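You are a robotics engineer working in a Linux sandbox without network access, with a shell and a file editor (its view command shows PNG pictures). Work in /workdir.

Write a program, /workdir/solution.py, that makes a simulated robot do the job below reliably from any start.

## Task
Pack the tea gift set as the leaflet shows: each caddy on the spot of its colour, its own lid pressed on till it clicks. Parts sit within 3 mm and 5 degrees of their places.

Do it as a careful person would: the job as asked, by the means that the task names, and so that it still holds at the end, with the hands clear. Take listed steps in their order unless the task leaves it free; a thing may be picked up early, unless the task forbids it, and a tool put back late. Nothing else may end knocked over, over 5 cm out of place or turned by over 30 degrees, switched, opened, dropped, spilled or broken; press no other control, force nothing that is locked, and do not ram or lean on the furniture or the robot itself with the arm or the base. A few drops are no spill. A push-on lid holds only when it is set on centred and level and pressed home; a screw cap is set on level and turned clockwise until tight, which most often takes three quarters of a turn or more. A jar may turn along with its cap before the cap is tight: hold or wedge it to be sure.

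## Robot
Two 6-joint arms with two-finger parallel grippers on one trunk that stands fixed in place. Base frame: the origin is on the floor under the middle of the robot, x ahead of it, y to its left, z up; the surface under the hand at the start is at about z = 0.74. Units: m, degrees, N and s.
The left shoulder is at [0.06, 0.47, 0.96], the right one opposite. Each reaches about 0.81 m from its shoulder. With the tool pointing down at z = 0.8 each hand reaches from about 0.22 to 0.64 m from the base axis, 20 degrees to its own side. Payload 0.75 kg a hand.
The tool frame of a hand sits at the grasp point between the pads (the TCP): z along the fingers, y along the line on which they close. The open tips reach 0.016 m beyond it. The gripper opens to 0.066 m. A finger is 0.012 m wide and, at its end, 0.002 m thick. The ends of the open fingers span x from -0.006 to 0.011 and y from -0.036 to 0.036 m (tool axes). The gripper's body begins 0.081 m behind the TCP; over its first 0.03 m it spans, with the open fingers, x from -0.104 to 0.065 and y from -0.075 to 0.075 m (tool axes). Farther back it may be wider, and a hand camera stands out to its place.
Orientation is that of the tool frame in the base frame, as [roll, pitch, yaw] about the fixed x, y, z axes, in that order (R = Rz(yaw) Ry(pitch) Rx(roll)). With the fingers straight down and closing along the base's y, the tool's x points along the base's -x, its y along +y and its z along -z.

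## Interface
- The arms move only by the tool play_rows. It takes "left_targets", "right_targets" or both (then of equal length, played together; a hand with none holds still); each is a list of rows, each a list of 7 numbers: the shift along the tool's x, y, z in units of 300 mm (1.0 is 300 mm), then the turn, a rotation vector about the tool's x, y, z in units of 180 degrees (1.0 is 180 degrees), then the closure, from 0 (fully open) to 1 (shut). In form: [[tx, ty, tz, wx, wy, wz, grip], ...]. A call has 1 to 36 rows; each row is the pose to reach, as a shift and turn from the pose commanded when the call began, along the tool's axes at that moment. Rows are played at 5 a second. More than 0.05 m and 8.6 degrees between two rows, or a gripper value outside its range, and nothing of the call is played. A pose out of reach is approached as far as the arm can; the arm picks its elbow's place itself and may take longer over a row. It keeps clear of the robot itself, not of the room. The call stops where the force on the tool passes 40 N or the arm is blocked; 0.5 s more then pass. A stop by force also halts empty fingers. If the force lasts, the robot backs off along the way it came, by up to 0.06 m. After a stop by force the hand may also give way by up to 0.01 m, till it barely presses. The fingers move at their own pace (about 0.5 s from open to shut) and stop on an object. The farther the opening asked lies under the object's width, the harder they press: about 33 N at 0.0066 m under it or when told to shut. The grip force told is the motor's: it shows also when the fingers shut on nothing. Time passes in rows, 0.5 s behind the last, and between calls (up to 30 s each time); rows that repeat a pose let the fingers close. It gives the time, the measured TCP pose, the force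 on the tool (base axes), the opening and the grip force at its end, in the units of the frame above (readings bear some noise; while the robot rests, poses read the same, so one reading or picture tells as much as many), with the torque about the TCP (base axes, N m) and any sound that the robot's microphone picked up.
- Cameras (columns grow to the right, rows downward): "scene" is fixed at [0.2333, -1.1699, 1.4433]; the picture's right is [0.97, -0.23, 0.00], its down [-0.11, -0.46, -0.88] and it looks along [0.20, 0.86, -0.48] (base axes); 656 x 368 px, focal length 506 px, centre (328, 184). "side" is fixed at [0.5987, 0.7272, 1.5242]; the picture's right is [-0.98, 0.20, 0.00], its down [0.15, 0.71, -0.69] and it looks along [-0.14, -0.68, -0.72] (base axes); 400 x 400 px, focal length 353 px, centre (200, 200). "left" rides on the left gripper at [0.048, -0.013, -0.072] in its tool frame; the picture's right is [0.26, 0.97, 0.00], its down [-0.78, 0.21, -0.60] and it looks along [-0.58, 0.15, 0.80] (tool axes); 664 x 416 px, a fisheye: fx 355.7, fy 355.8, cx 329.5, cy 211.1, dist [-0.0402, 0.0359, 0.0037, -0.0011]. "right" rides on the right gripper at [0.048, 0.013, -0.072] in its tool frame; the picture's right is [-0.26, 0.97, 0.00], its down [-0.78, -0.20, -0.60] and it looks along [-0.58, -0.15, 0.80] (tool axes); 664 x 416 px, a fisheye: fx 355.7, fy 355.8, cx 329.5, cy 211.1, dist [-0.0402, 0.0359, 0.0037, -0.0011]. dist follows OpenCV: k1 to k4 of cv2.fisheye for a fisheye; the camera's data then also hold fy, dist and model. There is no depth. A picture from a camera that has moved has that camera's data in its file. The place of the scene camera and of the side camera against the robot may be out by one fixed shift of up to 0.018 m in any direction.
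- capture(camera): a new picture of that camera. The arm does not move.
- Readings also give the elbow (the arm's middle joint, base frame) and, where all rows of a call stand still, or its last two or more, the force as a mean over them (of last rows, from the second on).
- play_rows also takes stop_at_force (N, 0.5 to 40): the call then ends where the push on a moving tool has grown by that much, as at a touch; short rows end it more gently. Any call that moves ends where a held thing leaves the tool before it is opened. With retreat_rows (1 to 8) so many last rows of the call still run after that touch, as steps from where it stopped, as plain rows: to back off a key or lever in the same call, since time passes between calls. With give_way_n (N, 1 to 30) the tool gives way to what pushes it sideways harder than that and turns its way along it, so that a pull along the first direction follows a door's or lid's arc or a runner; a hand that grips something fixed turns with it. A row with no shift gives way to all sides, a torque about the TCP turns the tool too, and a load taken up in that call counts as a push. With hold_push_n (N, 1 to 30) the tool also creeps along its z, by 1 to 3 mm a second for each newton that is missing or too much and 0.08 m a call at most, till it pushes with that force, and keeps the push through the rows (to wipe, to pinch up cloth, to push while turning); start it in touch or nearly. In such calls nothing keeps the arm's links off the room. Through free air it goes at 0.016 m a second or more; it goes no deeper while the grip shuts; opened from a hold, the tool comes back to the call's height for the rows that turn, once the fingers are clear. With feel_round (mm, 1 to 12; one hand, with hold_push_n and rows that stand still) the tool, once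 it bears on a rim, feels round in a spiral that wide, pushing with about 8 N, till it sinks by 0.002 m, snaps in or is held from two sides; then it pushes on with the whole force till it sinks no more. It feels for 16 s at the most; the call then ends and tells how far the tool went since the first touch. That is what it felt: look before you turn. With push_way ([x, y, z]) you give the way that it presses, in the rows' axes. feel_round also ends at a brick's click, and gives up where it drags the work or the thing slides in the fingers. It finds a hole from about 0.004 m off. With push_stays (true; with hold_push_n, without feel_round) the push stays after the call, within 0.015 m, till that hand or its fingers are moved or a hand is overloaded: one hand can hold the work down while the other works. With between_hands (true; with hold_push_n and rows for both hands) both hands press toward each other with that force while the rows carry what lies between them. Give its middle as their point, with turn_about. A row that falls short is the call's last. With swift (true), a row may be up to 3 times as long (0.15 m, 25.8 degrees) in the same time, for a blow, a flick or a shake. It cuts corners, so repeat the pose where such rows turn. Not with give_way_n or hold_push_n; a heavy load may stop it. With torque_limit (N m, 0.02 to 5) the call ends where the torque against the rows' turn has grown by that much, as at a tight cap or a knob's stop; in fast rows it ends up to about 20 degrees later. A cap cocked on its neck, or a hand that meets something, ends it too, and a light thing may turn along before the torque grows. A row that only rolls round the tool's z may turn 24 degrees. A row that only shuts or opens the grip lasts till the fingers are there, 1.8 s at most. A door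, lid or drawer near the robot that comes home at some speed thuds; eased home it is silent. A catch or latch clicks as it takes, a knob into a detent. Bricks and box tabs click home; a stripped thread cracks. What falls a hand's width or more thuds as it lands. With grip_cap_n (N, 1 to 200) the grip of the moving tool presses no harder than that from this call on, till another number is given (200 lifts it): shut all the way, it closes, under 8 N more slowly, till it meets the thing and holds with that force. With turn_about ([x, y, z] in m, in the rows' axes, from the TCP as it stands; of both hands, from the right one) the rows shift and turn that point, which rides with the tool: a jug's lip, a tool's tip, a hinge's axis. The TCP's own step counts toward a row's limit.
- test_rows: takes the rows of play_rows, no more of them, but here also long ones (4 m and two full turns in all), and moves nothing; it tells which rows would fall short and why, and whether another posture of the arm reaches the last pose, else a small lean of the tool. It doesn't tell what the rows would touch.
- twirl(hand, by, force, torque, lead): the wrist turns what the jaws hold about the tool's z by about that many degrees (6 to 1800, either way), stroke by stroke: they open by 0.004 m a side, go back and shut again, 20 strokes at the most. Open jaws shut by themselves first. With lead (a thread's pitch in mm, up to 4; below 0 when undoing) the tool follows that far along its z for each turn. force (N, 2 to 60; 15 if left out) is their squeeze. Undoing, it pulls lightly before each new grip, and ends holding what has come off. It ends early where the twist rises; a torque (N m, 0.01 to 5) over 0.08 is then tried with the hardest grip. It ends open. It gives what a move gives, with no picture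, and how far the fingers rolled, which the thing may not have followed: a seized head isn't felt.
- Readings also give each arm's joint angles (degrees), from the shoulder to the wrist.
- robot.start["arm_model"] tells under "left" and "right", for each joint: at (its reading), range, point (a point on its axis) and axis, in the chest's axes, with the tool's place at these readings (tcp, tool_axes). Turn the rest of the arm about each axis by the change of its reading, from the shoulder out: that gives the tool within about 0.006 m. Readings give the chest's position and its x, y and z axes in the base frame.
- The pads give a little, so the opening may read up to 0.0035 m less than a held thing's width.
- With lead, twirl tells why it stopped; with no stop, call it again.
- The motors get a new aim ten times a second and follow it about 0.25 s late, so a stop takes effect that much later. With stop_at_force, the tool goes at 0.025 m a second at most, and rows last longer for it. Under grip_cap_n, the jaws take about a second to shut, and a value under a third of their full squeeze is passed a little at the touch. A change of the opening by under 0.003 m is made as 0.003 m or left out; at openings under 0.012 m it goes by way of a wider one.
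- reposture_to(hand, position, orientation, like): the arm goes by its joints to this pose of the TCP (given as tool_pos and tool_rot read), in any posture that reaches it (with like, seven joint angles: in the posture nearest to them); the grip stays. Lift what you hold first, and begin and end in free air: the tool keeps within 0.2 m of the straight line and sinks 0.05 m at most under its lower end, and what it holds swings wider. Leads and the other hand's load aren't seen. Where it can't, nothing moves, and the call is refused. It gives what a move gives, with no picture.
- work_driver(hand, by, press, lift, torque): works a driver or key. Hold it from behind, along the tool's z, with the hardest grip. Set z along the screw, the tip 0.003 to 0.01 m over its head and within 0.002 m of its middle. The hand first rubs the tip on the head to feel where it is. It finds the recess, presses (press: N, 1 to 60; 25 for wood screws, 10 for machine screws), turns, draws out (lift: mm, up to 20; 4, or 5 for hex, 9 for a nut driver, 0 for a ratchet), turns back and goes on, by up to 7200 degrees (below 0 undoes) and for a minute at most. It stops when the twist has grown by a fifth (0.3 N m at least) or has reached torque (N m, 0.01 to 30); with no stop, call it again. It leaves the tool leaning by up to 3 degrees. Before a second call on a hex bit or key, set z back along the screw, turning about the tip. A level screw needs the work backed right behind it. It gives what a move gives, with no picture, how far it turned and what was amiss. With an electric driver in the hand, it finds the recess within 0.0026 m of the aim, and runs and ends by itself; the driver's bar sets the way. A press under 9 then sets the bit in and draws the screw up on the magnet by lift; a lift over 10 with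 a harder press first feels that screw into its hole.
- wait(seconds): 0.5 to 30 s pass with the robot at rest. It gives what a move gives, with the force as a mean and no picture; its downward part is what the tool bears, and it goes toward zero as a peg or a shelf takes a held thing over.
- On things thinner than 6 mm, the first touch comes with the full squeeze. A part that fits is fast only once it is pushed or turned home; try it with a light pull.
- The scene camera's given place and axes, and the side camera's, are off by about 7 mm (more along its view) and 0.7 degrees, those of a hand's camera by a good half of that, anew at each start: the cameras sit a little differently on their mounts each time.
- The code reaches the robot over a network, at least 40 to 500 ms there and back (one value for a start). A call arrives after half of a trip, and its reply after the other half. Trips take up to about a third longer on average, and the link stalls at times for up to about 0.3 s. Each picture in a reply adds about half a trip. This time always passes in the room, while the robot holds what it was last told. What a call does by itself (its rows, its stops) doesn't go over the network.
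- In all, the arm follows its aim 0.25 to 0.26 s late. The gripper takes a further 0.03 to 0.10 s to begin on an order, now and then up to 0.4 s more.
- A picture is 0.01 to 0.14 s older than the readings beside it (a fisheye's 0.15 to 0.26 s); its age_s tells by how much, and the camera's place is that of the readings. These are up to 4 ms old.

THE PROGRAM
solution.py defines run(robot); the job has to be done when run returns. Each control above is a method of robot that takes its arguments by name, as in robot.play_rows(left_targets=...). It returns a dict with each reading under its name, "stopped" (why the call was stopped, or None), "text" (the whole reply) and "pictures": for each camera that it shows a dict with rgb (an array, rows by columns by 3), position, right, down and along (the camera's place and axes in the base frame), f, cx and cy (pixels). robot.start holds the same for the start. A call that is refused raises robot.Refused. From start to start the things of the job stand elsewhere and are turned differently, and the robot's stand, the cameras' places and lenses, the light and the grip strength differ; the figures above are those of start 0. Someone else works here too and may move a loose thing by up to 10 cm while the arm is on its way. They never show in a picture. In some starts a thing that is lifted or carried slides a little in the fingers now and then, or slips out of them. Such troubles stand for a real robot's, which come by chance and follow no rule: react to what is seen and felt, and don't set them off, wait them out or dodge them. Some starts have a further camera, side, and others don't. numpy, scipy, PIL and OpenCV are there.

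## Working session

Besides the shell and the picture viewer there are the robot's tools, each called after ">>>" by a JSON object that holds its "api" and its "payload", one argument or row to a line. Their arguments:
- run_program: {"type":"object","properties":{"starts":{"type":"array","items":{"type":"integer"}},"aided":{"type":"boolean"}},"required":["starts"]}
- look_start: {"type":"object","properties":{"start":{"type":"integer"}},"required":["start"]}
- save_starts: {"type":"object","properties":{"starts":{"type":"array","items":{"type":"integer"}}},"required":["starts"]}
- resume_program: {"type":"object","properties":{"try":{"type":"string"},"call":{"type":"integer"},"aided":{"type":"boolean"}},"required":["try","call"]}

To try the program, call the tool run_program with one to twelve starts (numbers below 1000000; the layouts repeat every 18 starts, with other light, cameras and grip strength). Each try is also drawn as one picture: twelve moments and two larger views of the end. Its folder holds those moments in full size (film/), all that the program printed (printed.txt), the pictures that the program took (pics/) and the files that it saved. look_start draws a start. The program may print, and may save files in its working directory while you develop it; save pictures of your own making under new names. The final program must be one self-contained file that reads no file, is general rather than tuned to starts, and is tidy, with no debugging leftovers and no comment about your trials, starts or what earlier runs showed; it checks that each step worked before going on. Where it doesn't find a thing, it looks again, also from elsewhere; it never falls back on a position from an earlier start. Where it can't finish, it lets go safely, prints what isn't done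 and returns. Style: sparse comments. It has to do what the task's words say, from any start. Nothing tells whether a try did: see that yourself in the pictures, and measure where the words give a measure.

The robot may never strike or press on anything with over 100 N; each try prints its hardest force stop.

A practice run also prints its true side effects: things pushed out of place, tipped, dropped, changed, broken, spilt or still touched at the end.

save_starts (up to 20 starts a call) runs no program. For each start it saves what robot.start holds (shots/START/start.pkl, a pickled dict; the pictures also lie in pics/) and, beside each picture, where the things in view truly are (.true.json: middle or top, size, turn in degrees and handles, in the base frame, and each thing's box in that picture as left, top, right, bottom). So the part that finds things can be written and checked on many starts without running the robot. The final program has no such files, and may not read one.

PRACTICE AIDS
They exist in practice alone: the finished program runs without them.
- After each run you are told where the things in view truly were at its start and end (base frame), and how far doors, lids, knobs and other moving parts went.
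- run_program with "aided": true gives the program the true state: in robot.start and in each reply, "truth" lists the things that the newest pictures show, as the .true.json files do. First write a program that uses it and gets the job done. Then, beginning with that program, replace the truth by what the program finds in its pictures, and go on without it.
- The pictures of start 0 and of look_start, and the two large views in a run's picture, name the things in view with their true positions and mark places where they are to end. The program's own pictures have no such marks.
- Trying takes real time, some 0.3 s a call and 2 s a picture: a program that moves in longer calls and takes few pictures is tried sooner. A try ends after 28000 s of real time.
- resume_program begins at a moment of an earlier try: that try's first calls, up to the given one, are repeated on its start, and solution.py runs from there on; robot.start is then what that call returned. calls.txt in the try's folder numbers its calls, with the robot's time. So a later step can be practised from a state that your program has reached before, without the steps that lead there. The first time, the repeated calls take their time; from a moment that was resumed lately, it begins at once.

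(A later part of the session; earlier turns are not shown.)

```bash
cd /workdir; ls; wc -l src/*.py; awk -F'[][ ]' '$2>=505' runs/035_start5046/dev.txt | grep -v "settle\|TEXT" | cut -c1-220 | head -150
```

```text
__pycache__
anch.pkl
ba.py
bak
cal0.py
cal2.pkl
calls.py
close.pkl
cmds.py
dev.py
dims.pkl
e1.py
e2.py
ed.py
exp
mk.sh
mkall.sh
mod.py
mod2.py
mont.py
moves.pkl
old_vision.py
pic.py
pics
plant.py
replay.py
rp.py
runs
see.sh
shots
snaps.py
solution.py
src
st.sh
start0
sv.py
t1.py
t10.py
t11.py
t12.py
t13.py
t14.py
t15.py
t16.py
t17.py
t18.py
t19.py
t2.py
t20.py
t21.py
t22.py
t23.py
t24.py
t25.py
t26.py
t27.py
t28.py
t29.py
t3.py
t30.py
t31.py
t32.py
t33.py
t34.py
t35.py
t36.py
t37.py
t38.py
t39.py
t4.py
t40.py
t41.py
t42.py
t43.py
t44.py
t45.py
t46.py
t47.py
t48.py
t49.py
t5.py
t50.py
t51.py
t52.py
t53.py
t54.py
t55.py
t56.py
t57.py
t58.py
t59.py
t6.py
t60.py
t61.py
t62.py
t63.py
t64.py
t65.py
t66.py
t67.py
t68.py
t69.py
t7.py
t70.py
t71.py
t72.py
t73.py
t74.py
t75.py
t76.py
t77.py
t78.py
t79.py
t8.py
t80.py
t81.py
t82.py
t83.py
t84.py
t85.py
t86.py
t87.py
t88.py
t89.py
t9.py
t90.py
tones.pkl
tr.py
v
ws.py
   103 src/a_geom.py
   156 src/b_shape.py
   254 src/c_vision.py
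   130 src/d_models.py
   283 src/e_arm.py
   203 src/f_world.py
   205 src/g_search.py
   377 src/h_plan.py
   239 src/i_skills.py
   201 src/j_job.py
   340 src/k_hands.py
   182 src/old_vision.py
    28 src/p0_palette.py
  2701 total
[507 1208s]  watch 108/117 moved [ 0.  -0.1 -0.   0.  -0.  -0. ] 
[509 1212s]  watch 128/138 moved [-0.  -0.1 -0.   0.  -0.  -0. ] 
[511 1217s]   jaws 41 -> 47.9 30.5 [ 0.3  0.4  0.2  0.1 -0.1  0.1]
[513 1219s]  hold 111/131 moved [-0.6 -0.1 -0.1  0.1 -0.5 -0. ] w 47.9 
[514 1224s] STOP play_rows stopped in row 12 (right hand): the held thing left the tool; the commanded pose is now the measured one
[514 1224s] TROUBLE the right arm was stopped on its way
[522 1240s] FOUND [('cup', 520, -157, 87)] missing [] 3s
[524 1257s]  vantage left tray True [439. -53. 881.]
[527 1272s]  vantage right tray True [ 470. -108.  902.]
[528 1272s] AUDIT [('long di', 0.5, '50/71'), ('short d', 0.1, '15/19'), ('short d', 0.9, '23/25'), ('short d', 0.8, '26/27'), ('green c', 0.7, '11/16'), ('blue ca', 1.2, '20/20'), ('orange ', 1.0, '47/49'), ('black c', 
[528 1272s] PICK cup left lean 10 x 2 cost 2.3  open 65 tilt 5 relay [414. -14. 749.] at [621. 353. 766.] q [-12.  48.  67.  -1.  54.  -7.]
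[531 1286s]  watch 101/119 moved [-0.3 -0.2 -0.1  0.   0.  -0. ] 
[533 1288s]  watch 129/142 moved [-0.2  0.1 -0.   0.1  0.   0. ] 
[535 1293s]   jaws 41 -> 48.5 30.7 [ 0.6  0.9 -0.5 -0.1  0.   0.2]
[537 1295s]  hold 110/138 moved [ 0.4  1.2  0.3 -1.5 -0.   0.3] w 48.5 
[539 1304s]  hold 125/134 moved [ 0.1  0.3  0.  -0.4  0.2  0.1] w 48.5 
[542 1310s]  hold 130/137 moved [-0.   0.1  0.  -0.2 -0.   0. ] w 48.5 
[544 1315s]   jaws 66 -> 66.0 0.0 [ 0.  -0.1 -0.2 -0.1  0.1 -0. ]
[546 1317s]  released 120/120 off [ 0.5  0.5 -0.  -0.   0.   0. ] 
[546 1317s] PICK cup right lean 0 x 4 cost 0.7  open 65 tilt 0 final at [415. -13. 772.] q [53. 59. 44. -3. 79. 65.]
[549 1333s]  watch 102/112 moved [-0.  0. -0. -0. -0. -0.] 
[551 1337s]  watch 109/113 moved [ 0.  -0.1 -0.  -0.   0.  -0. ] 
[553 1342s]   jaws 41 -> 48.1 30.8 [-0.3 -0.4  0.5 -0.2  0.   0. ]
[555 1344s]  hold 102/108 moved [ 0.5  0.2 -1.2 -0.4  0.2  0. ] w 48.1 
[557 1351s]  hold 76/86 moved [ 0.8 -0.   0.1  0.   1.2  0. ] w 48.1 
[570 1377s]  hold 90/109 moved [  4.2  -2.1 -17.    4.7   4.4  -1.3] w 45.6 
[583 1405s]  hold 77/113 moved [ -0.2   0.4 -14.1  -0.1   5.5   0.1] w 43.4 
[584 1409s] STOP play_rows stopped in row 5 (right hand): the force on the tool passed its limit at 55 N (the readings are from after the stop); the commanded pose is now the measured one
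[584 1409s] TROUBLE the descent was stopped
[586 1412s] TROUBLE the cup can't be set down in this grip
[586 1412s] TROUBLE the cup can't be set down in this grip
[590 1430s]  hold 109/125 moved [ 0.2  0.  -0.3 -0.2  0.7  0.1] w 43.3 
[597 1441s]  hold 108/125 moved [ 0.1  0.  -0.1 -0.1  0.1  0. ] w 43.3 
[600 1447s]   jaws 61 -> 61.3 0.1 [-1.1  0.7  0.7  0.3  0.3 -0. ]
[602 1449s]  released 131/141 off [-1.  -1.  -7.6 -0.6  0.6  0. ] 
[608 1467s] FOUND [] missing ['cup'] 3s
[625 1510s] FOUND [] missing ['cup'] 9s
[642 1559s] FOUND [] missing ['cup'] 9s
[659 1613s] FOUND [] missing ['cup'] 10s
[676 1666s] FOUND [] missing ['cup'] 14s
[678 1694s]  vantage left tray True [465. -36. 872.]
[681 1708s]  vantage right tray True [ 498. -135.  923.]
[682 1708s] AUDIT [('long di', 0.5, '52/75'), ('short d', 0.2, '39/45'), ('short d', 0.9, '42/73'), ('short d', 0.8, '14/19'), ('green c', 0.9, '0/0'), ('blue ca', 1.2, '34/49'), ('orange ', 0.8, '44/52'), ('black c', 0.
[688 1724s] FOUND [] missing ['cup'] 4s
[705 1771s] FOUND [] missing ['cup'] 11s
[722 1826s] FOUND [] missing ['cup'] 12s
[741 1886s] FOUND [] missing ['cup'] 12s
[758 1945s] FOUND [] missing ['cup'] 11s
[758 1945s] TROUBLE there is no way to pack the cup
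[764 1974s] FOUND [('cup', 518, -157, 87)] missing ['cup'] 7s
[770 1995s] FOUND [('cup', 499, -629, 0)] missing [] 3s
[772 2012s]  vantage left tray True [450. -67. 874.]
[775 2026s]  vantage right tray True [ 485. -158.  967.]
[776 2026s] AUDIT [('long di', 0.5, '54/71'), ('short d', 0.2, '36/49'), ('short d', 0.9, '34/38'), ('short d', 0.8, '15/22'), ('green c', 0.8, '14/17'), ('blue ca', 1.1, '32/40'), ('orange ', 0.6, '36/43'), ('black c', 
[776 2026s] PICK cup right lean 10 x 2 cost 0.2  open 65 tilt 0 final at [ 499. -629.  764.] q [-16.  32.  98. -13.  45.  48.]
[778 2035s]  watch 84/107 moved [ 0.1  0.4  0.  -0.  -0.   0. ] 
[780 2038s]  watch 83/111 moved [ 0.2  0.1  0.  -0.  -0.   0. ] 
[782 2043s]   jaws 41 -> 48.1 30.9 [ 1.  -0.6  0.2 -0.1 -0.3 -0.1]
[784 2045s]  hold 78/131 moved [-0.4  0.1  0.1 -0.2 -0.1  0. ] w 48.1 
[786 2054s]  hold 115/128 moved [-0.1 -0.1  0.   0.1 -0.2 -0. ] w 48.1 
[788 2057s]  hold 119/127 moved [ 0.  0.  0. -0.  0.  0.] w 48.1 
[797 2073s]   jaws 66 -> 66.0 0.0 [0. 0. 0. 0. 0. 0.]
[800 2077s]  released 101/117 off [ 0.4  0.  -0.1 -0.   0.   0. ] 
[800 2077s] SITS cup [ 0.4 -0.   0. ] 101/117 
[800 2077s] TROUBLE there is no way to pack the cup
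[804 2087s] FOUND [('cup', 518, -157, 87)] missing [] 3s
[806 2102s]  vantage left tray True [439. -66. 877.]
[809 2117s]  vantage right tray True [ 515. -132.  877.]
[810 2117s] AUDIT [('long di', 0.5, '51/71'), ('short d', 0.3, '20/34'), ('short d', 0.9, '72/85'), ('short d', 0.8, '18/22'), ('green c', 1.2, '0/0'), ('blue ca', 1.2, '29/38'), ('orange ', 1.1, '45/51'), ('black c', 0.
[810 2117s] TROUBLE there is no way to pack the cup
[816 2131s] FOUND [('cup', 518, -157, 87)] missing [] 3s
[818 2148s]  vantage left tray True [427. -53. 892.]
[821 2162s]  vantage right tray True [ 515. -173.  964.]
[822 2162s] AUDIT [('long di', 0.5, '28/55'), ('short d', 0.3, '55/67'), ('short d', 0.9, '21/34'), ('short d', 0.8, '4/9'), ('green c', 0.5, '30/33'), ('blue ca', 1.2, '34/43'), ('orange ', 0.9, '33/45'), ('black c', 0.
[822 2162s] TROUBLE there is no way to pack the cup
[828 2175s] FOUND [('cup', 518, -158, 87)] missing [] 5s
[830 2192s]  vantage left tray True [433. -50. 889.]
[833 2206s]  vantage right tray True [ 478. -157.  966.]
[834 2206s] AUDIT [('long di', 0.5, '45/65'), ('short d', 0.3, '26/44'), ('short d', 0.9, '34/38'), ('short d', 0.8, '16/21'), ('green c', 0.4, '11/12'), ('blue ca', 1.3, '27/37'), ('orange ', 0.8, '31/37'), ('black c', 
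[834 2206s] TROUBLE there is no way to pack the cup
[840 2220s] FOUND [('cup', 518, -158, 87)] missing [] 6s
[842 2241s]  vantage left tray True [438. -61. 873.]
[845 2255s]  vantage right tray True [ 495. -142.  935.]
[846 2255s] AUDIT [('long di', 0.5, '42/66'), ('short d', 0.3, '33/41'), ('short d', 0.9, '40/61'), ('short d', 0.8, '15/21'), ('green c', 0.7, '0/0'), ('blue ca', 1.3, '36/48'), ('orange ', 1.0, '36/39'), ('black c', 0.
[846 2255s] TROUBLE there is no way to pack the cup
[846 2255s] FINISH MB 675 unfilled ['cup', 'cover'] failures 9 lag [[[-0.0, -0.5, 0.0, -0.1, -0.1, -0.1], [0.1, 0.1, 0.1, 0.0, 0.0, 0.0]], [[-0.0, 0.0, -0.2, -0.1, -0.2, -0.0], [-0.0, 0.2, -0.0, 0.1, 0.1, 0.0]]] tray mov
```

```bash
cd /workdir; cat src/k_hands.py
```

```text
# ---------------------------------------------------------------- picking and placing

def misplacement(thing, target):
    """How far a thing is from a place: across, in height at its highest end, and in degrees."""
    T = thing.world
    home = aligned(thing.kind, target.world, T)
    off = apply(T, thing.shape.middle) - apply(home, thing.shape.middle)
    size = thing.shape.high[:2]
    return norm(off[:2]), off[2] + np.abs(T[2, :2]) @ size * (not thing.kind.round), norm(gap(T, home)[3:]) / DEG


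def pinched(kind, T):
    """A pose in the hand's frame after the closing fingers have centred the thing."""
    if kind in HOLDERS or kind.round and abs(T[1, 2]) > 0.9:
        across, middle = T[:3, np.abs(T[1, :3]).argmax()], kind.shape.middle
        turn = swing(across, [0, np.sign(across[1]), 0])
        return pose(PAD + turn @ (apply(T, middle) - PAD) * [1, 0, 1], turn @ T[:3, :3]) @ pose(-middle)
    origin, axis = (T[:3, 3], T[:3, 2]) if kind.round else (apply(T, [0, 0, 0.1003]), T[:3, 0])
    grip, turn = origin + axis * (axis @ (PAD - origin)), swing(axis, axis * [1, 0, 1])
    return pose(grip * [1, 0, 1] + turn @ (T[:3, 3] - grip), turn @ T[:3, :3])


def slide_spread(kind, T, amount=1.0):
    """How a thing held at T may have slid and swung about the pads."""
    carry, stiff = carrying(T[:3, 3] - PAD), 0.4 if kind in HOLDERS else 1.5
    return amount ** 2 * carry @ spread(2, 0.3, 2, stiff, 4, stiff) @ carry.T


class Handler(Scout):
    """Picks things up and sets them down, watching them all the while."""

    def watch(self, arm, thing):
        """Looks at a loose thing; whatever has gone from its place is marked as lost."""
        if thing.kind.round and tilt_of(thing.T) < 45:
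            self.loosen(thing, spread(1, 1, 0.1, 0.1, 0.1, 1))
        else:
            self.loosen(thing, rest_spread(self, thing.kind, thing.T, 1.5 if thing.kind.round else 0.4) / 2)
        view = self.look(arm)
        if thing.share < 0.6:
            leeway = rest_spread(self, thing.kind, thing.T, 8) + thing.kind.round * spread(0, 0, 3, 7, 7, 0)
            least = 0.4 if over_tray(self.tray, thing.centre[:2]) else 0.65
            if self.better_fit(view, thing, [thing.T], lambda _: leeway, least) is not None:
                self.loosen(thing, leeway)
                self.learn(view)
        if thing.fallen and thing.share > 0.4 and (thing.kind in HOLDERS or thing.kind.family == "lid"):
            self.tell_top(view, thing)
        for other in self.things:
            near = other.kind in self.wanted and not other.packed and norm(other.centre - view.eye) < 0.25
            other.lost |= near and other.expected > 60 and other.share < 0.15
        thing.lost = thing.share < 0.4
        must(not any(other.lost for other in self.things if other.expected or other is thing), "something has moved")

    def tell_top(self, view, thing):
        """Only its notches show which way up a fallen divider is, and only the shade in its hollow a lid."""
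        scene, turned = self.scene(view), Thing(thing.kind, upturned(thing.kind, thing.T))
        if thing.kind.round:
            facing = unit(view.eye - thing.centre) @ thing.T[:3, 2]
            disc = DIRECTIONS * [0.02, 0.02, 0] + (facing > 0) * thing.kind.height * UP
            thing.doubts += facing * hollowness(view, apply(thing.T, disc), scene)
        else:
            edges = Edges(view, turned, [turned, *(other for other in scene if other is not thing)], 3)
            thing.doubts += edges.matched() - Edges(view, thing, scene, 3).matched()
        if thing.doubts > 0 and can_rest(thing.kind, turned.T):
            thing.T, thing.doubts = turned.T, -thing.doubts
            self.reset(thing, rest_spread(self, thing.kind, thing.T, 2))
            self.learn(view)

    def pick(self, thing, hop):
        arm, hold, top_way = hop.arm, inv(thing.T) @ hop.hand, thing.T[:3, 2]
        if thing.kind in HOLDERS and self.vantage(arm, thing):
            self.watch(arm, thing)
        top = apply(thing.T, thing.shape.skin(0.05))[:, 2].max()
        depth = max(0.012, (top - apply(hop.hand, TIP)[:, 2].min() + 5 * MM) / -hop.hand[2, 2])
        far = backed(hop.hand, min(depth + 0.03, 0.075))
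        far[2, 3] += max(0.0, MAT_Z + 0.07 - apply(far, TIP)[:, 2].min())
        arm.grip = closure(OPEN if thing.kind.round else hop.opening + 0.015)
        self.travel(arm, reachable(arm, far))
        self.confirm(thing, hop, hold, top_way)
        arm.grip, arm.low = closure(hop.opening), True
        must(arm.move(reachable(arm, backed(thing.T @ hold, min(depth, 0.05)))), "the approach was stopped")
        self.confirm(thing, hop, hold, top_way)
        must(arm.settle(thing.T @ hold, 1.3 * MM, 1.5 * MM), "the approach was stopped")
        must(norm(arm.miss(thing.T @ hold)) < 4 * MM, "the fingers met something")
        if hop.grip.by_edges:
            must(arm.press(backed(thing.T @ hold, -5 * MM), 2, PAD), "the approach was stopped")
        self.grasp(arm, thing, hop.grip.width)

    def lift(self, arm):
        rise = rise_for(arm.held.kind, over_tray(self.tray, arm.held.centre[:2]))
        must(arm.move(reachable(arm, shifted(arm.hand.T, rise * UP)), 0.012), "the lift was stopped")
        arm.low = False
        self.check_hold(arm)

    def confirm(self, thing, hop, hold, top_way):
        """Looks at the thing again and makes sure that the planned grip still suits it."""
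        self.watch(hop.arm, thing)
        hand = thing.T @ hold
        room = Obstacles(self.standing(thing)).slack(hand, *hand_skin(hop.opening))
        must(hop.arm.joints(hand) is not None and room > -1 * MM and thing.T[:3, 2] @ top_way > 0,
             f"the {thing.kind.name} needs another grip")

    def grasp(self, arm, thing, width):
        arm.jaws(width - 0.008)
        must(abs(arm.width - width) < min(6 * MM, 0.8 * width), f"the fingers missed the {thing.kind.name}")
        thing.T, thing.parent, thing.packed = pinched(thing.kind, inv(arm.hand.T) @ thing.world), arm.hand, False
        arm.held, arm.span = thing, arm.width
        self.reset(thing, slide_spread(thing.kind, thing.T, 0.4))

    def hand_over(self, giver, grips):
        """Passes the held thing to the other hand, which takes it in one of the grips."""
        thing, taker, obstacles = giver.held, giver.mate, Obstacles(self.standing())
        ways = itertools.islice(meetings(self, giver, thing, inv(thing.T), giver.width, grips), 8)
        T, grip, hold = next((way for way in ways if way_to(giver, way[0] @ inv(thing.T), obstacles)), [None] * 3)
        must(grip, f"the {thing.kind.name} can't be handed over")
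        self.travel(giver, T @ inv(thing.T))
        self.loosen(thing, spread(2, 2, 2, 2, 2, 2))
        if self.vantage(taker, thing):
            self.check_hold(giver)
        taker.grip = closure(opening_for(grip.width))
        self.go(taker, backed(thing.world @ hold, 0.065))
        taker.low = True
        for back in (0.035, 0):
            self.check_hold(giver)
            must(taker.settle(backed(thing.world @ hold, back), 1.5 * MM, 1.5 * MM), "the approach was stopped")
        self.grasp(taker, thing, grip.width)
        giver.held, giver.low, taker.low = None, True, False
        giver.jaws(opening_for(giver.width))
        self.withdraw(giver)
        self.loosen(thing, slide_spread(thing.kind, thing.T))
        self.check_hold(taker)
        return taker

    def check_hold(self, arm):
        """Sees how the thing now sits in the fingers, also with the other hand's camera if that is at hand."""
        thing, helper = arm.held, arm.mate
        must(arm.holds(), f"the {thing.kind.name} has slipped out")
        self.loosen(thing, slide_spread(thing.kind, thing.T, 0.15 if thing.kind.round else 0.3))
        for eye in [arm] * (thing.kind not in HOLDERS) + [helper] * (helper not in self.parked):
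            self.follow_slide(arm, self.look(eye))
            must(thing.share > 0.25, f"the {thing.kind.name} isn't seen in the hand")

    def follow_slide(self, arm, view):
        thing = arm.held
        starts = [thing.T]
        if thing.share < 0.6:
            view.weigh()
            shifts = lattice((-0.02, -0.02), (0.021, 0.021), 0.004)
            slides = np.array([pose(PAD + [x, 0, z], rot_y(turn)) @ pose(-PAD) @ thing.T
                               for x, z in shifts for turn in range(-40, 41, 4)])
            starts.append(slides[agreement([view], thing.shape, arm.hand.T @ slides).argmax()])
        T = self.better_fit(view, thing, starts, lambda start: slide_spread(thing.kind, start, 2), 0.55)
        if T is not None:
            thing.T = T
            self.reset(thing, slide_spread(thing.kind, T, 0.5))
            self.learn(view)

    def over(self, arm, target, height):
        """The hand's pose that has its load at a height over the target."""
        thing = arm.held
        return shifted(aligned(thing.kind, target.world, thing.world), height * UP) @ inv(thing.T)

    def carry(self, arm, target, rise):
        """Brings the held thing over the target, in a stance from which it can be set down."""
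        thing = arm.held
        for _ in range(3):
            obstacles, opening = Obstacles(self.standing()), opening_for(arm.width)
            hand = stance(arm, thing.kind, target.world, inv(thing.T), opening, rise, obstacles, 1.5 * MM)[1]
            must(hand is not None, f"the {thing.kind.name} can't be set down in this grip")
            self.travel(arm, shifted(hand, rise * UP))
            if not thing.kind.round and arm.holds():
                self.vantage(arm.mate, thing)
            self.check_hold(arm)
            hand = self.over(arm, target, 0)
            if arm.joints(hand) is not None and obstacles.slack(hand, *hand_skin(opening)) > -2 * MM:
                return
        raise Trouble(f"the {thing.kind.name} keeps sliding")

    def line_up(self, arm, target, height, within):
        for slack in (1.3, 1.3, 1.5, 2):
            must(arm.settle(self.over(arm, target, height), within, 1.5 * MM), "the descent was stopped")
            self.check_hold(arm)
            if arm.miss(self.over(arm, target, height))[0] < slack * within:
                return
        raise Trouble(f"the {arm.held.kind.name} can't be lined up")

    def lowered(self, arm, target, height):
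        """Like over, but keeping the fine turn of the wrist."""
        marks = arm.marks().mean(0)
        return shifted(arm.hand.T, apply(self.over(arm, target, height), marks) - apply(arm.hand.T, marks))

    def set_down(self, arm, target, within):
        """Brings the held thing to a hair over the target: once it touches, the soft arm can't steer it."""
        must(arm.settle(self.over(arm, target, 2.1 * MM), within, 1.3 * MM), "the descent was stopped")

    def shift(self, arm, target):
        """Moves what has just been gripped a little way to the target, barely off the ground."""
        must(arm.settle(shifted(arm.hand.T, 3 * MM * UP), 3 * MM, 1.8 * MM), "the lift was stopped")
        self.set_down(arm, target, 0.6 * MM)

    def slot_in(self, arm, target, above, entered):
        thing = arm.held
        # Rubbing at the end far from the fingers, a divider would swing in them and wedge.
        side = np.sign((inv(target.world) @ arm.hand.T)[0, 3]) * (thing.kind in HOLDERS)
        nearer = Frame(pose([0.8 * MM * side, 0, 0]), target)
        entry, leeway = (nearer, 4 * MM) if thing.kind is SHORT else (target, 6 * MM)
        self.line_up(arm, entry, above, 0.9 * MM)
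        must(arm.move(self.lowered(arm, entry, entered), 0.004, free=False), "the descent was stopped")
        self.jolt(0.4)
        self.check_hold(arm)
        must(misplacement(thing, target)[1] < entered + leeway, f"the {thing.kind.name} doesn't go in")
        for force in (3, 6, 12):
            hand = self.over(arm, nearer, 0)
            if arm.joints(hand) is None:
                hand = self.lowered(arm, nearer, 0)
            must(arm.press(hand, force, thing.T[:3, 3]), "the descent was stopped")
            self.jolt(0.5)
            self.check_hold(arm)
            _, up, turn = misplacement(thing, target)
            arm.rest()
            if up < 3 * MM:
                return
            must(turn < 5, f"the {thing.kind.name} has caught on something")
        raise Trouble(f"the {thing.kind.name} jams")

    def press_on(self, arm, target):
        self.line_up(arm, target, 12.5 * MM, 0.8 * MM)
        lid, caddy, home = arm.held, target.parent, self.lowered(arm, target, 0)
        if caddy.share < 0.3:
            leeway = rest_spread(self, caddy.kind, caddy.T, 3)
            T = self.better_fit(self.look(arm), caddy, [caddy.T], lambda _: leeway, 0.4)
            if T is not None and norm(gap(T, caddy.T)[:3]) > 2.5 * MM:
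                self.loosen(caddy, leeway)
                raise Trouble(f"the {caddy.kind.name} has been pushed aside")
        arm.sounds = ""
        for force in (12, 20, 27):
            if arm.clicked() or not arm.press(home, force, lid.T[:3, 3]):
                break
        self.jolt(0.4)
        must(arm.clicked(), f"the {lid.kind.name} doesn't click")
        arm.rest()

    def place(self, arm, target, final):
        kind = arm.held.kind
        self.carry(arm, target, rise_for(kind, final))
        arm.low = True
        if final and kind.family == "lid":
            self.press_on(arm, target)
        elif kind in HOLDERS and tilt_of(target.world) < 5:
            self.slot_in(arm, target, *((0.035, 0.022) if final else (0.016, 0.005)))
        elif final and kind is COVER:
            self.slot_in(arm, target, 0.037, 0.022)
        else:
            self.line_up(arm, target, 6 * MM, 2.5 * MM)
            self.set_down(arm, target, 0.7 * MM if final else 3 * MM)

    def deliver(self, arm, target, final):
        """Brings the held thing home on the target, trying again as long as it stays in the hand."""
        for _ in range(2):
            try:
                return self.place(arm, target, final)
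            except Trouble:
                self.recover(arm)
                if not arm.held:
                    raise
        self.place(arm, target, final)

    def set_aside(self, arm):
        """Stands the held thing where there is room, or failing that lays it down as it is."""
        thing, obstacles = arm.held, Obstacles(self.standing())
        targets = resting_places(self, thing, arm)[:40]
        for k, T in enumerate(itertools.chain(targets, laid_poses(self, thing, obstacles))):
            if stance(arm, thing.kind, T, inv(thing.T), opening_for(arm.width), 0.03, obstacles)[1] is not None:
                self.deliver(arm, Frame(T), False)
                self.release(arm, Frame(T))
                thing.lost = thing.fallen = k >= len(targets)
                return
        raise Trouble(f"the {thing.kind.name} can't be put down")

    def let_go(self, arm, target):
        thing, T = arm.held, arm.held.world
        arm.jaws(opening_for(arm.width + 2 * MM))
        thing.parent, arm.held = None, None
        thing.T = aligned(thing.kind, target.world, T)
        thing.T[:2, 3] = T[:2, 3]
        self.reset(thing, self.leeway(thing, 1.5 if tilt_of(T) < 45 else 5))

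    def release(self, arm, target, within=np.inf):
        """Lets go and draws back; a thing that has come to stand off the target is shifted first."""
        thing, width, pads = arm.held, arm.width + 1 * MM, apply(inv(arm.held.T), PAD)
        self.let_go(arm, target)
        for _ in range(4 * (within < 1)):
            self.look(arm)
            if thing.share < 0.45 or misplacement(thing, target)[0] < within:
                break
            arm.settle(shifted(arm.hand.T, apply(thing.T, pads) - apply(arm.hand.T, PAD)), 3.5 * MM, 2.5 * MM)
            self.grasp(arm, thing, width)
            self.shift(arm, target)
            self.let_go(arm, target)
            within += 0.2 * MM
        self.withdraw(arm)
        self.jolt(0.3)
        for eye in (arm, arm.mate):
            if eye not in self.parked:
                self.look(eye)

    def leeway(self, thing, across):
        """How far a thing may be from where it was let go; one that goes into slots may also have stuck."""
        if thing.kind.round:
            return rest_spread(self, thing.kind, thing.T, across)
        return spread(across, across, *[1.3 * across] * 3, 1)

    def withdraw(self, arm):
        must(arm.move(reachable(arm, backed(arm.hand.T, 0.05)), 0.012), "the hand can't draw back")
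        arm.low = False

    def recover(self, arm):
        """After a trouble: gives up a lost load, and gets the hand and what it holds into free air."""
        if arm.held and not arm.holds():
            thing, arm.held = arm.held, None
            thing.T, thing.parent, thing.lost, thing.fallen = thing.world, None, True, True
        if not arm.synced:
            self.jolt(3)
        if arm.low and arm.held:
            lowest = apply(arm.held.world, arm.held.shape.skin(0.05))[:, 2].min()
            rise = max(0.02, MAT_Z + FLOOR * MM + rise_for(arm.held.kind, True) - lowest)
            arm.settle(reachable(arm, shifted(arm.hand.T, rise * UP)), 6 * MM, 5 * MM)
        elif arm.low:
            arm.jaws(min(OPEN, arm.width + 0.016))
            self.withdraw(arm)
        arm.low = False
        arm.sync()

    def tidy(self):
        """Gets both hands empty and into free air."""
        for arm in self.arms:
            self.recover(arm)
            if arm.held:
                self.set_aside(arm)
```

```bash
cd /workdir; cat src/j_job.py src/i_skills.py
```

```text
# ---------------------------------------------------------------- the job

class Place(Frame):
    """Where a thing of a kind belongs, and the thing that was packed there."""

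    def __init__(self, kind, parent, x, y, z, yaw=0):
        super().__init__(pose(np.multiply([x, y, z], MM), rot_z(yaw)), parent)
        self.kind, self.thing, self.failures = kind, None, 0

    @property
    def filled(self):
        return self.thing is not None and self.thing.packed is self

    @property
    def allowed(self):
        """How far off the thing may sit."""
        return min(1.9 + 0.2 * self.failures, 2.7) * MM

    @property
    def occupied(self):
        """Whether the thing is packed here, or stands so near that it may pass."""
        thing = self.thing
        return self.filled or not (thing.packed or thing.lost) and misplacement(thing, self)[0] < self.allowed


class Packer(Handler):
    def __init__(self, robot):
        super().__init__(robot)
        self.steps = []

    def read_tray(self):
        """Lays out the leaflet's steps, each a list of places."""
        rows = [(1.5 - k) * PITCH for k in range(4)]
        caddies = [Place(CADDIES[colour], self.tray, ROW, y, FLOOR) for colour, y in zip(self.colours, rows)]
        self.steps = [[Place(LONG, self.tray, 0, 0, FLOOR, 90)],
                      [Place(SHORT, self.tray, 0, y, FLOOR) for y in (-PITCH, 0, PITCH)],
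                      caddies,
                      [Place(LIDS[place.kind.colour], place, 0, 0, 47.5) for place in caddies],
                      [Place(CUP, self.tray, -ROW, y, FLOOR) for y in rows[::-1]],
                      [Place(COVER, self.tray, 0, 0, FLOOR, 90)]]

    def unfilled(self):
        return [place for step in self.steps for place in step if not place.filled]

    def sits(self, thing, place):
        """Whether the thing is in its place; where that is in doubt, it is looked at again."""
        eyes = sorted(self.arms, key=lambda arm: norm(arm.shoulder - thing.centre))
        for eye in (None, *eyes):
            if eye and self.vantage(eye, thing):
                self.loosen(thing, self.leeway(thing, 3))
                self.look(eye)
            _, up, turn = misplacement(thing, place)
            if thing.share > 0.45 and abs(up) < 3 * MM and turn < 4:
                self.level(thing, place.world[2, 3])
                if misplacement(thing, place)[0] < place.allowed:
                    return True
        thing.lost = thing.share < 0.3
        return False

    def uncover(self):
        """A cover that lies loose on or by the tray is put back, so that the packed things can be seen."""
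        for cover in self.all("cover"):
            near = norm(cover.centre - self.tray.centre) < 0.25 and norm(cover.T[:3, 3] - cover.origin[:3, 3]) > 0.05
            hop = near and not (cover.packed or cover.lost) and Routes(self, cover, cover.origin).best()
            if hop:
                self.transfer(cover, hop, None)

    def audit(self):
        """Looks the packed things over; one that has left its place is loose again."""
        if any(thing.lost for thing in self.things):
            self.search()
        self.uncover()
        places = [place for step in self.steps for place in step if place.thing in self.things and place.occupied]
        # Once there are caddies round them, the dividers are mostly hidden, and they lock one another.
        places = [place for place in places if place.kind.round] or places
        doubtful = {place for place in places if not place.filled}
        for place in places:
            self.loosen(place.thing, place.kind.round * spread(1.1, 1.1, 0, 0, 0, 0))
        for eye in self.arms:
            if places and self.vantage(eye, self.tray):
                self.jolt(0.5)
                self.look(eye)
                doubtful |= {place for place in places if place.thing.expected > 25 and place.thing.share < 0.3}
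        for place in places:
            if place in doubtful or misplacement(place.thing, place)[0] > place.allowed:
                place.thing.expected = place.thing.matched = 0
                place.thing.packed = self.sits(place.thing, place) and place
                place.failures += not place.filled

    def close(self, arm, spot):
        """The held lid has clicked onto the spot's caddy: from now on they are one thing."""
        lid, caddy = arm.held, spot.thing
        self.things.remove(lid)
        self.wanted.update({lid.kind: 0, caddy.kind: 0, CLOSED[lid.kind.colour]: 1})
        caddy.kind = spot.kind = CLOSED[lid.kind.colour]
        caddy.T = inv(arm.hand.T) @ pose([*lid.world[:2, 3], caddy.T[2, 3]])
        caddy.shape, caddy.parent, caddy.packed, arm.held = caddy.kind.shape, arm.hand, False, caddy

    def transfer(self, thing, hop, target):
        """Takes the thing to the hop's end, or home on the target if one is given; gives the arm that holds it."""
        self.pick(thing, hop)
        nearly = target and thing.kind.family in ("caddy", "cup") and misplacement(thing, target)
        if nearly and norm(nearly[:2]) < 9 * MM and nearly[2] < 4:
            self.shift(hop.arm, target)
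            return hop.arm
        self.lift(hop.arm)
        arm = self.hand_over(hop.arm, hop.onward) if hop.onward else hop.arm
        self.deliver(arm, target or Frame(hop.target), bool(target))
        if not target:
            self.release(arm, Frame(hop.target))
        return arm

    def make_room(self, thing):
        """Moves a loose neighbour of the thing farther off; tells whether there was one."""
        around = 0.1 + thing.shape.radius
        for other in sorted(self.standing(thing), key=lambda other: norm(other.centre - thing.centre)):
            if other.kind.round and not other.packed and norm(other.centre - thing.centre) < around:
                places = sorted(free_places(self, other)[0], key=lambda place: norm(place - other.centre))
                for place in [place for place in places if norm(place - thing.centre) > around + 0.02][:12:4]:
                    hop = Routes(self, other, pose(place), 0, SPARE / 2).best()
                    if hop:
                        return self.transfer(other, hop, None)
        return False

    def fetch(self, place):
        """Brings a thing home on the place, by way of others where the grip has to change; gives the arm."""
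        kind = place.kind
        target = Frame(pose(place.T[:3, 3]), place.parent.thing) if kind.family == "lid" else place
        for _ in range(6):
            if any(thing.lost for thing in self.things) or kind in self.missing():
                self.search()
            loose = [thing for thing in self.things if thing.kind is kind and not (thing.packed or thing.lost)]
            place.failures += 2 * (not loose)
            must(loose, f"the {kind.name} is not to be seen")
            loose.sort(key=lambda thing: norm(thing.T[:3, 3] - target.world[:3, 3]))
            for thing, spare in itertools.product(loose, (SPARE, 6 * MM)):
                hop = Routes(self, thing, target.world, 0.2 * place.failures, spare).best()
                if hop:
                    arm = self.transfer(thing, hop, target if hop.final else None)
                    if hop.final:
                        return arm
                    break
            else:
                loose[0].lost = not self.make_room(loose[0])
                must(not loose[0].lost, f"there is no way to pack the {kind.name}")
        raise Trouble(f"the {kind.name} doesn't get to its place")

    def pack(self, place):
        arm, kind = self.fetch(place), place.kind
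        place.thing = arm.held
        if kind.family == "lid":
            place.thing.packed, place = place, place.parent
            self.close(arm, place)
        self.release(arm, place, 1.2 * MM if kind.round else np.inf)
        place.thing.packed = self.sits(place.thing, place) and place
        must(place.filled, f"the {place.kind.name} doesn't sit in its place")

    def work(self):
        try:
            self.survey()
        except Trouble:
            self.survey()
        self.read_tray()
        sure = True
        while self.unfilled():
            step = next(step for step in self.steps if not all(place.filled for place in step))
            # The place farthest from both shoulders is hardest to reach past its neighbours, so it comes first.
            place = min((place for place in step if not place.filled),
                        key=lambda place: (place.failures // 3, abs(place.world[1, 3])))
            try:
                self.tidy()
                if not sure:
                    self.audit()
                    sure = True
                    continue
                self.pack(place)
                sure = [place.kind for place in self.unfilled()] != [COVER]
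            except Trouble:
                place.failures, sure = place.failures + 1, False
                if place.failures > 7:
                    raise

    def finish(self):
        try:
            self.tidy()
            for arm in self.arms:
                self.park(arm)
        except Trouble as trouble:
            print("The hands may not be clear:", trouble)


def run(robot):
    packer = Packer(robot)
    try:
        packer.work()
    except Exception as trouble:
        undone = ", ".join(place.kind.name for place in packer.unfilled()) or "the whole set"
        print(f"Stopped: {trouble}. Not packed: {undone}.")
    packer.finish()


# ---------------------------------------------------------------- looking round

class Trouble(Exception):
    """A step that didn't work out and may be tried again."""


def must(condition, otherwise):
    if not condition:
        raise Trouble(otherwise)


WANTED = {COVER: 1, LONG: 1, SHORT: 3, **dict.fromkeys([*CADDIES.values(), *LIDS.values()], 1), CUP: 4}


def coverage(view, points, bodies=(), steep=0.8):
    """How well the view shows points past the fingers and other bodies, from 0 to 1."""
    distance, rays = np.linalg.norm(points - view.eye, axis=1), unit(points - view.eye)
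    clear = view.inside(view.project(points), 25) & (view.cast(rays, bodies)[0] > distance)
    return clear * np.minimum(0.33 / distance, 1) ** 2 * np.clip(-rays[:, 2] / steep, 0, 1) ** 2


class Scout(World):
    """Moves the hands through free air and finds the things with their cameras."""

    def __init__(self, robot):
        super().__init__(robot)
        self.parked, self.wanted, self.colours = set(), dict(WANTED), None
        self.first_views = {arm: self.view(arm, robot.start["pictures"][arm.side]) for arm in self.arms}

    @property
    def headroom(self):
        """A cover that has been dropped may have come to rest on other things."""
        return 0.07 * any(cover.lost for cover in self.all("cover"))

    @property
    def unseen(self):
        """The space in which the cover, the tallest thing, may be while its place isn't known."""
        return [Thing(UNSEEN, pose(self.headroom * UP))] * (COVER in self.missing())

    def look(self, arm):
        view, tray = self.learn(self.view(arm)), self.tray
        if self.colours and tray.expected > 60 and tray.share < 0.6 and norm(tray.centre - view.eye) < 0.35:
            self.follow_tray(view)
        return view

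    def follow_tray(self, view):
        """Seeks the tray round where it was; what is packed in it goes along."""
        tray, load = self.tray, [thing for thing in self.things if thing.packed]
        view.weigh()
        near = tray.T @ level_poses(lattice((-0.12, -0.12), (0.121, 0.121), 0.01), range(-30, 31, 5), 0)
        starts = [tray.T, sharpen([view], TRAY, near[agreement([view], tray.shape, near, 3).argmax()])]
        T = self.better_fit(view, tray, starts, lambda _: spread(8, 8, 0.01, 0.001, 0.001, 3), 0.6, load)
        if T is not None:
            move, distance = T @ inv(tray.T), norm(gap(T, tray.T)[:3])
            for thing in (tray, *load):
                thing.T = move @ thing.T
            self.jolt(2)
            self.learn(view)
            must(distance < 8 * MM, "the tray has moved")

    def obstacles(self, arm):
        other = arm.mate
        return Obstacles(self.standing() + self.unseen + other.body() + [other.held] * bool(other.held))

    def travel(self, arm, T):
        self.park(arm.mate)
        self.go(arm, T)

    def go(self, arm, T):
        arm.sync()
        path = way_to(arm, T, self.obstacles(arm))
        must(path, f"the {arm.side} hand has no free way")
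        self.parked.discard(arm)
        must(arm.follow(path, hold=3), f"the {arm.side} arm was stopped on its way")

    def park(self, arm):
        if arm not in self.parked:
            self.go(arm, pose(arm.shoulder + [0.25, 0, 0.05], tool(0, 0)))
            self.parked.add(arm)

    def reach(self, arm, T):
        """Goes to a viewpoint, if there is a way."""
        if T is None or not way_to(arm, T, Obstacles(self.standing() + self.unseen)):
            return False
        arm.grip = arm.grip if arm.held else 0.0
        self.travel(arm, T)
        return True

    def vantage(self, eye, thing):
        """Brings a hand's camera to where it sees the thing well, a flat one from the side; tells whether it could."""
        other = eye.mate
        if not other.held:
            self.park(other)
        obstacles, skin = self.obstacles(eye), hand_skin(OPEN)[0]
        points = apply(thing.world, RANDOM.permutation(thing.shape.skin(0.03))[:60])
        screens = other.body() + [near for near in self.standing(thing) if norm(near.centre - thing.centre) < 0.12]

        def worth(T):
            view = self.first_views[eye].moved(T)
            toward = unit(thing.centre - view.eye)
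            facing = -toward[2] if thing.kind.round or thing.kind is TRAY else abs(toward @ thing.world[:3, 1])
            seen = coverage(view, points + 3 * MM * UP, screens, 0.3).mean() * 0.27 / norm(thing.centre - view.eye)
            return seen * (0.3 + facing) - 0.1 * awkwardness(eye.joints(T))

        low, high = (0.22 if other.held else 0.17, -60, -10, -20), (0.36, 60, 45, 20)
        hands = [viewpoint(eye, thing.centre, *RANDOM.uniform(low, high), 0.1) for _ in range(90)]
        hands = [T for T in hands if T is not None and obstacles.slack(T, skin, np.full(len(skin), 0.025)) > 0
                 and eye.sign * (T[1, 3] - other.hand.T[1, 3]) > 0.1]
        for T in sorted(hands, key=worth, reverse=True)[:5]:
            if worth(T) > 0.05 and way_to(eye, T, obstacles):
                eye.grip = 0.0
                self.go(eye, T)
                return True
        return False

    def visit(self, arm, place, *how):
        return self.reach(arm, viewpoint(arm, np.array([*place[:2], MAT_Z]), *how))

    def find_tray(self, arm):
        for place in ((0.55, -0.03), (0.55, -0.2), (0.55, 0.15), (0.42, -0.03)):
            if not self.visit(arm, place, 0.36, 10 * arm.sign):
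                continue
            view = self.view(arm)
            view.weigh()
            found = sightings(self, TRAY, [view], 1, (0.35, -0.4), (0.8, 0.35))
            if not found or self.tray and np.any(np.abs(gap(found[0], self.tray.T)) > np.repeat([0.07, 15 * DEG], 3)):
                continue
            flat = pose([*found[0][:2, 3], MAT_Z], rot_z(heading(found[0][:, 0])))
            if self.tray is None:
                self.tray = self.add(TRAY, flat, spread(40, 40, 0.01, 0.001, 0.001, 5))
                self.mat = self.add(MAT, flat @ pose([-0.055, 0, 0]), spread(4, 4, 0.01, 0.001, 0.001, 0.5), self.tray)
                self.surroundings += [Thing(kind, pose(), self.mat) for kind in (TABLE, LEAFLET)]
            self.anchor(view, self.tray, found[0])
            self.learn(view)
            if self.tray.matched > 0.6 * self.tray.expected:
                return view
        raise Trouble("the tray is not to be seen")

    def calibrate(self, arm):
        """Learns the arm's errors from views of the tray in very different postures."""
        self.fit_camera(self.first_views[arm])
        views = [self.find_tray(arm)]
        for aside, distance, turn, lean, roll in ((0, 0.27, -35, -5, 0), (0, 0.24, 35, 10, 0),
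                                                  (0.03, 0.2, 0, 30, 20), (0.05, 0.17, -10, 0, -20)):
            if self.visit(arm, self.tray.centre + [0, arm.sign * aside, 0], distance, arm.sign * turn, lean, roll):
                views.append(self.look(arm))
        return views

    def sweep(self, arm, places, views=(), distance=0.31):
        """Takes further views till each place has been seen well about twice."""
        points = spatial(places, MAT_Z + 0.02)
        seen = sum((coverage(view, points) for view in views), np.zeros(len(points)))
        hands = [viewpoint(arm, target, distance, *RANDOM.uniform((-45, -25, -25), (45, 15, 25)), 0.14 + self.headroom)
                 for target in RANDOM.choice(points, 150)]
        hands = [T for T in hands if T is not None and awkwardness(arm.joints(T)) < 2]
        gains = np.array([coverage(self.first_views[arm].moved(T), points) for T in hands]).reshape(-1, len(points))
        chosen, taken_now = [], []
        while len(gains) and len(chosen) < 9:
            worth = (np.sqrt(np.minimum(seen + gains, 1.8)) - np.sqrt(np.minimum(seen, 1.8))).sum(1)
            best = worth.argmax()
            if worth[best] < min(4, 0.05 * len(points)):
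                break
            chosen.append((hands[best], arm.joints(hands[best])))
            seen += gains[best]
            gains[[norm(T[:3, 3] - hands[best][:3, 3]) < 0.07 for T in hands]] = 0
        while chosen:
            T, _ = chosen.pop(np.argmin([np.abs(q - arm.q).max() for _, q in chosen]))
            if self.reach(arm, T):
                taken_now.append(self.look(arm))
        return taken_now

    def area(self, arm):
        """The arm's half of the mat and of the table round it."""
        ys = sorted([-0.02 * arm.sign, 0.54 * arm.sign])
        return apply(self.mat.T, spatial(lattice((-0.2, ys[0]), (0.27, ys[1]), 0.03)))[:, :2]

    def spot_colours(self, views):
        """The colours of the tray's spots, from its left end on."""
        spots = apply(self.tray.T, [[ROW * MM, (1.5 - k) * PITCH * MM, FLOOR * MM] for k in range(4)])
        off = np.zeros((4, 4))
        for view in views:
            pixels = view.project(spots)
            seen = view.inside(pixels) & (view.cast(view.rays(pixels), [self.tray])[1] == MATERIAL["spot"])
            misfits = misfit(tones(view.sample(pixels))[:, None], [MATERIAL[colour] for colour in COLOURS])
            off += seen[:, None] * np.minimum(misfits, 30)
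        return [COLOURS[k] for k in min(itertools.permutations(range(4)), key=lambda order: off[range(4), order].sum())]

    def missing(self):
        counts = {kind: count - sum(thing.kind is kind and not thing.lost for thing in self.things)
                  for kind, count in self.wanted.items()}
        return {kind: count for kind, count in counts.items() if count > 0}

    def discover(self, views, low=ROOM[0], high=ROOM[1], tumbled=True):
        """Searches the views for all that is missing within a rectangle."""
        low = np.maximum(low, [self.mat.T[0, 3] + TABLE.shape.low[0], ROOM[0, 1]])
        for view in views:
            view.frame.parent.T = view.arm.true(view.q)
            view.weigh([thing for thing in self.standing() if view.shows(thing)])
        missing = self.missing()
        for kind, count in missing.items():
            for T in sightings(self, kind, views, count, low, np.maximum(high, low + 0.1), tumbled):
                lost = [thing for thing in self.things if thing.kind is kind and thing.lost]
                thing = min(lost, key=lambda other: norm(other.T[:3, 3] - T[:3, 3]), default=None)
                cov = rest_spread(self, kind, T, 4)
                thing = thing or self.add(kind, T, cov)
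                thing.T, thing.lost, thing.packed, thing.doubts = T, False, False, 0
                self.reset(thing, cov)
                if lacks_holder(self, kind, T):
                    self.add(HOLDERS[kind], T, cov)
                for view in views:
                    view.mask(thing)
        if self.missing() != missing:
            for view in views:
                self.learn(view)

    def survey(self):
        views = []
        for arm in self.arms:
            views += self.calibrate(arm)
            views += self.sweep(arm, self.area(arm), views)
        self.discover(views, tumbled=False)
        self.colours = self.spot_colours(views)
        self.tray.shape = tray_shape(self.colours)
        self.search()

    def search(self):
        """Looks for whatever is missing: first round where it last was, then everywhere."""
        for thing in self.things:
            if thing.lost:
                last = thing.centre[:2]
                arm = min(self.arms, key=lambda arm: norm(arm.shoulder[:2] - last))
                near = lattice(last - 0.12, last + 0.121, 0.03)
                near = near[np.linalg.norm(near - last, axis=1) < 0.125]
                self.discover(self.sweep(arm, near, (), 0.26 + self.headroom), last - 0.17, last + 0.17)
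        for arm in 2 * self.arms:
            if self.missing():
                self.discover(self.sweep(arm, self.area(arm)))
```

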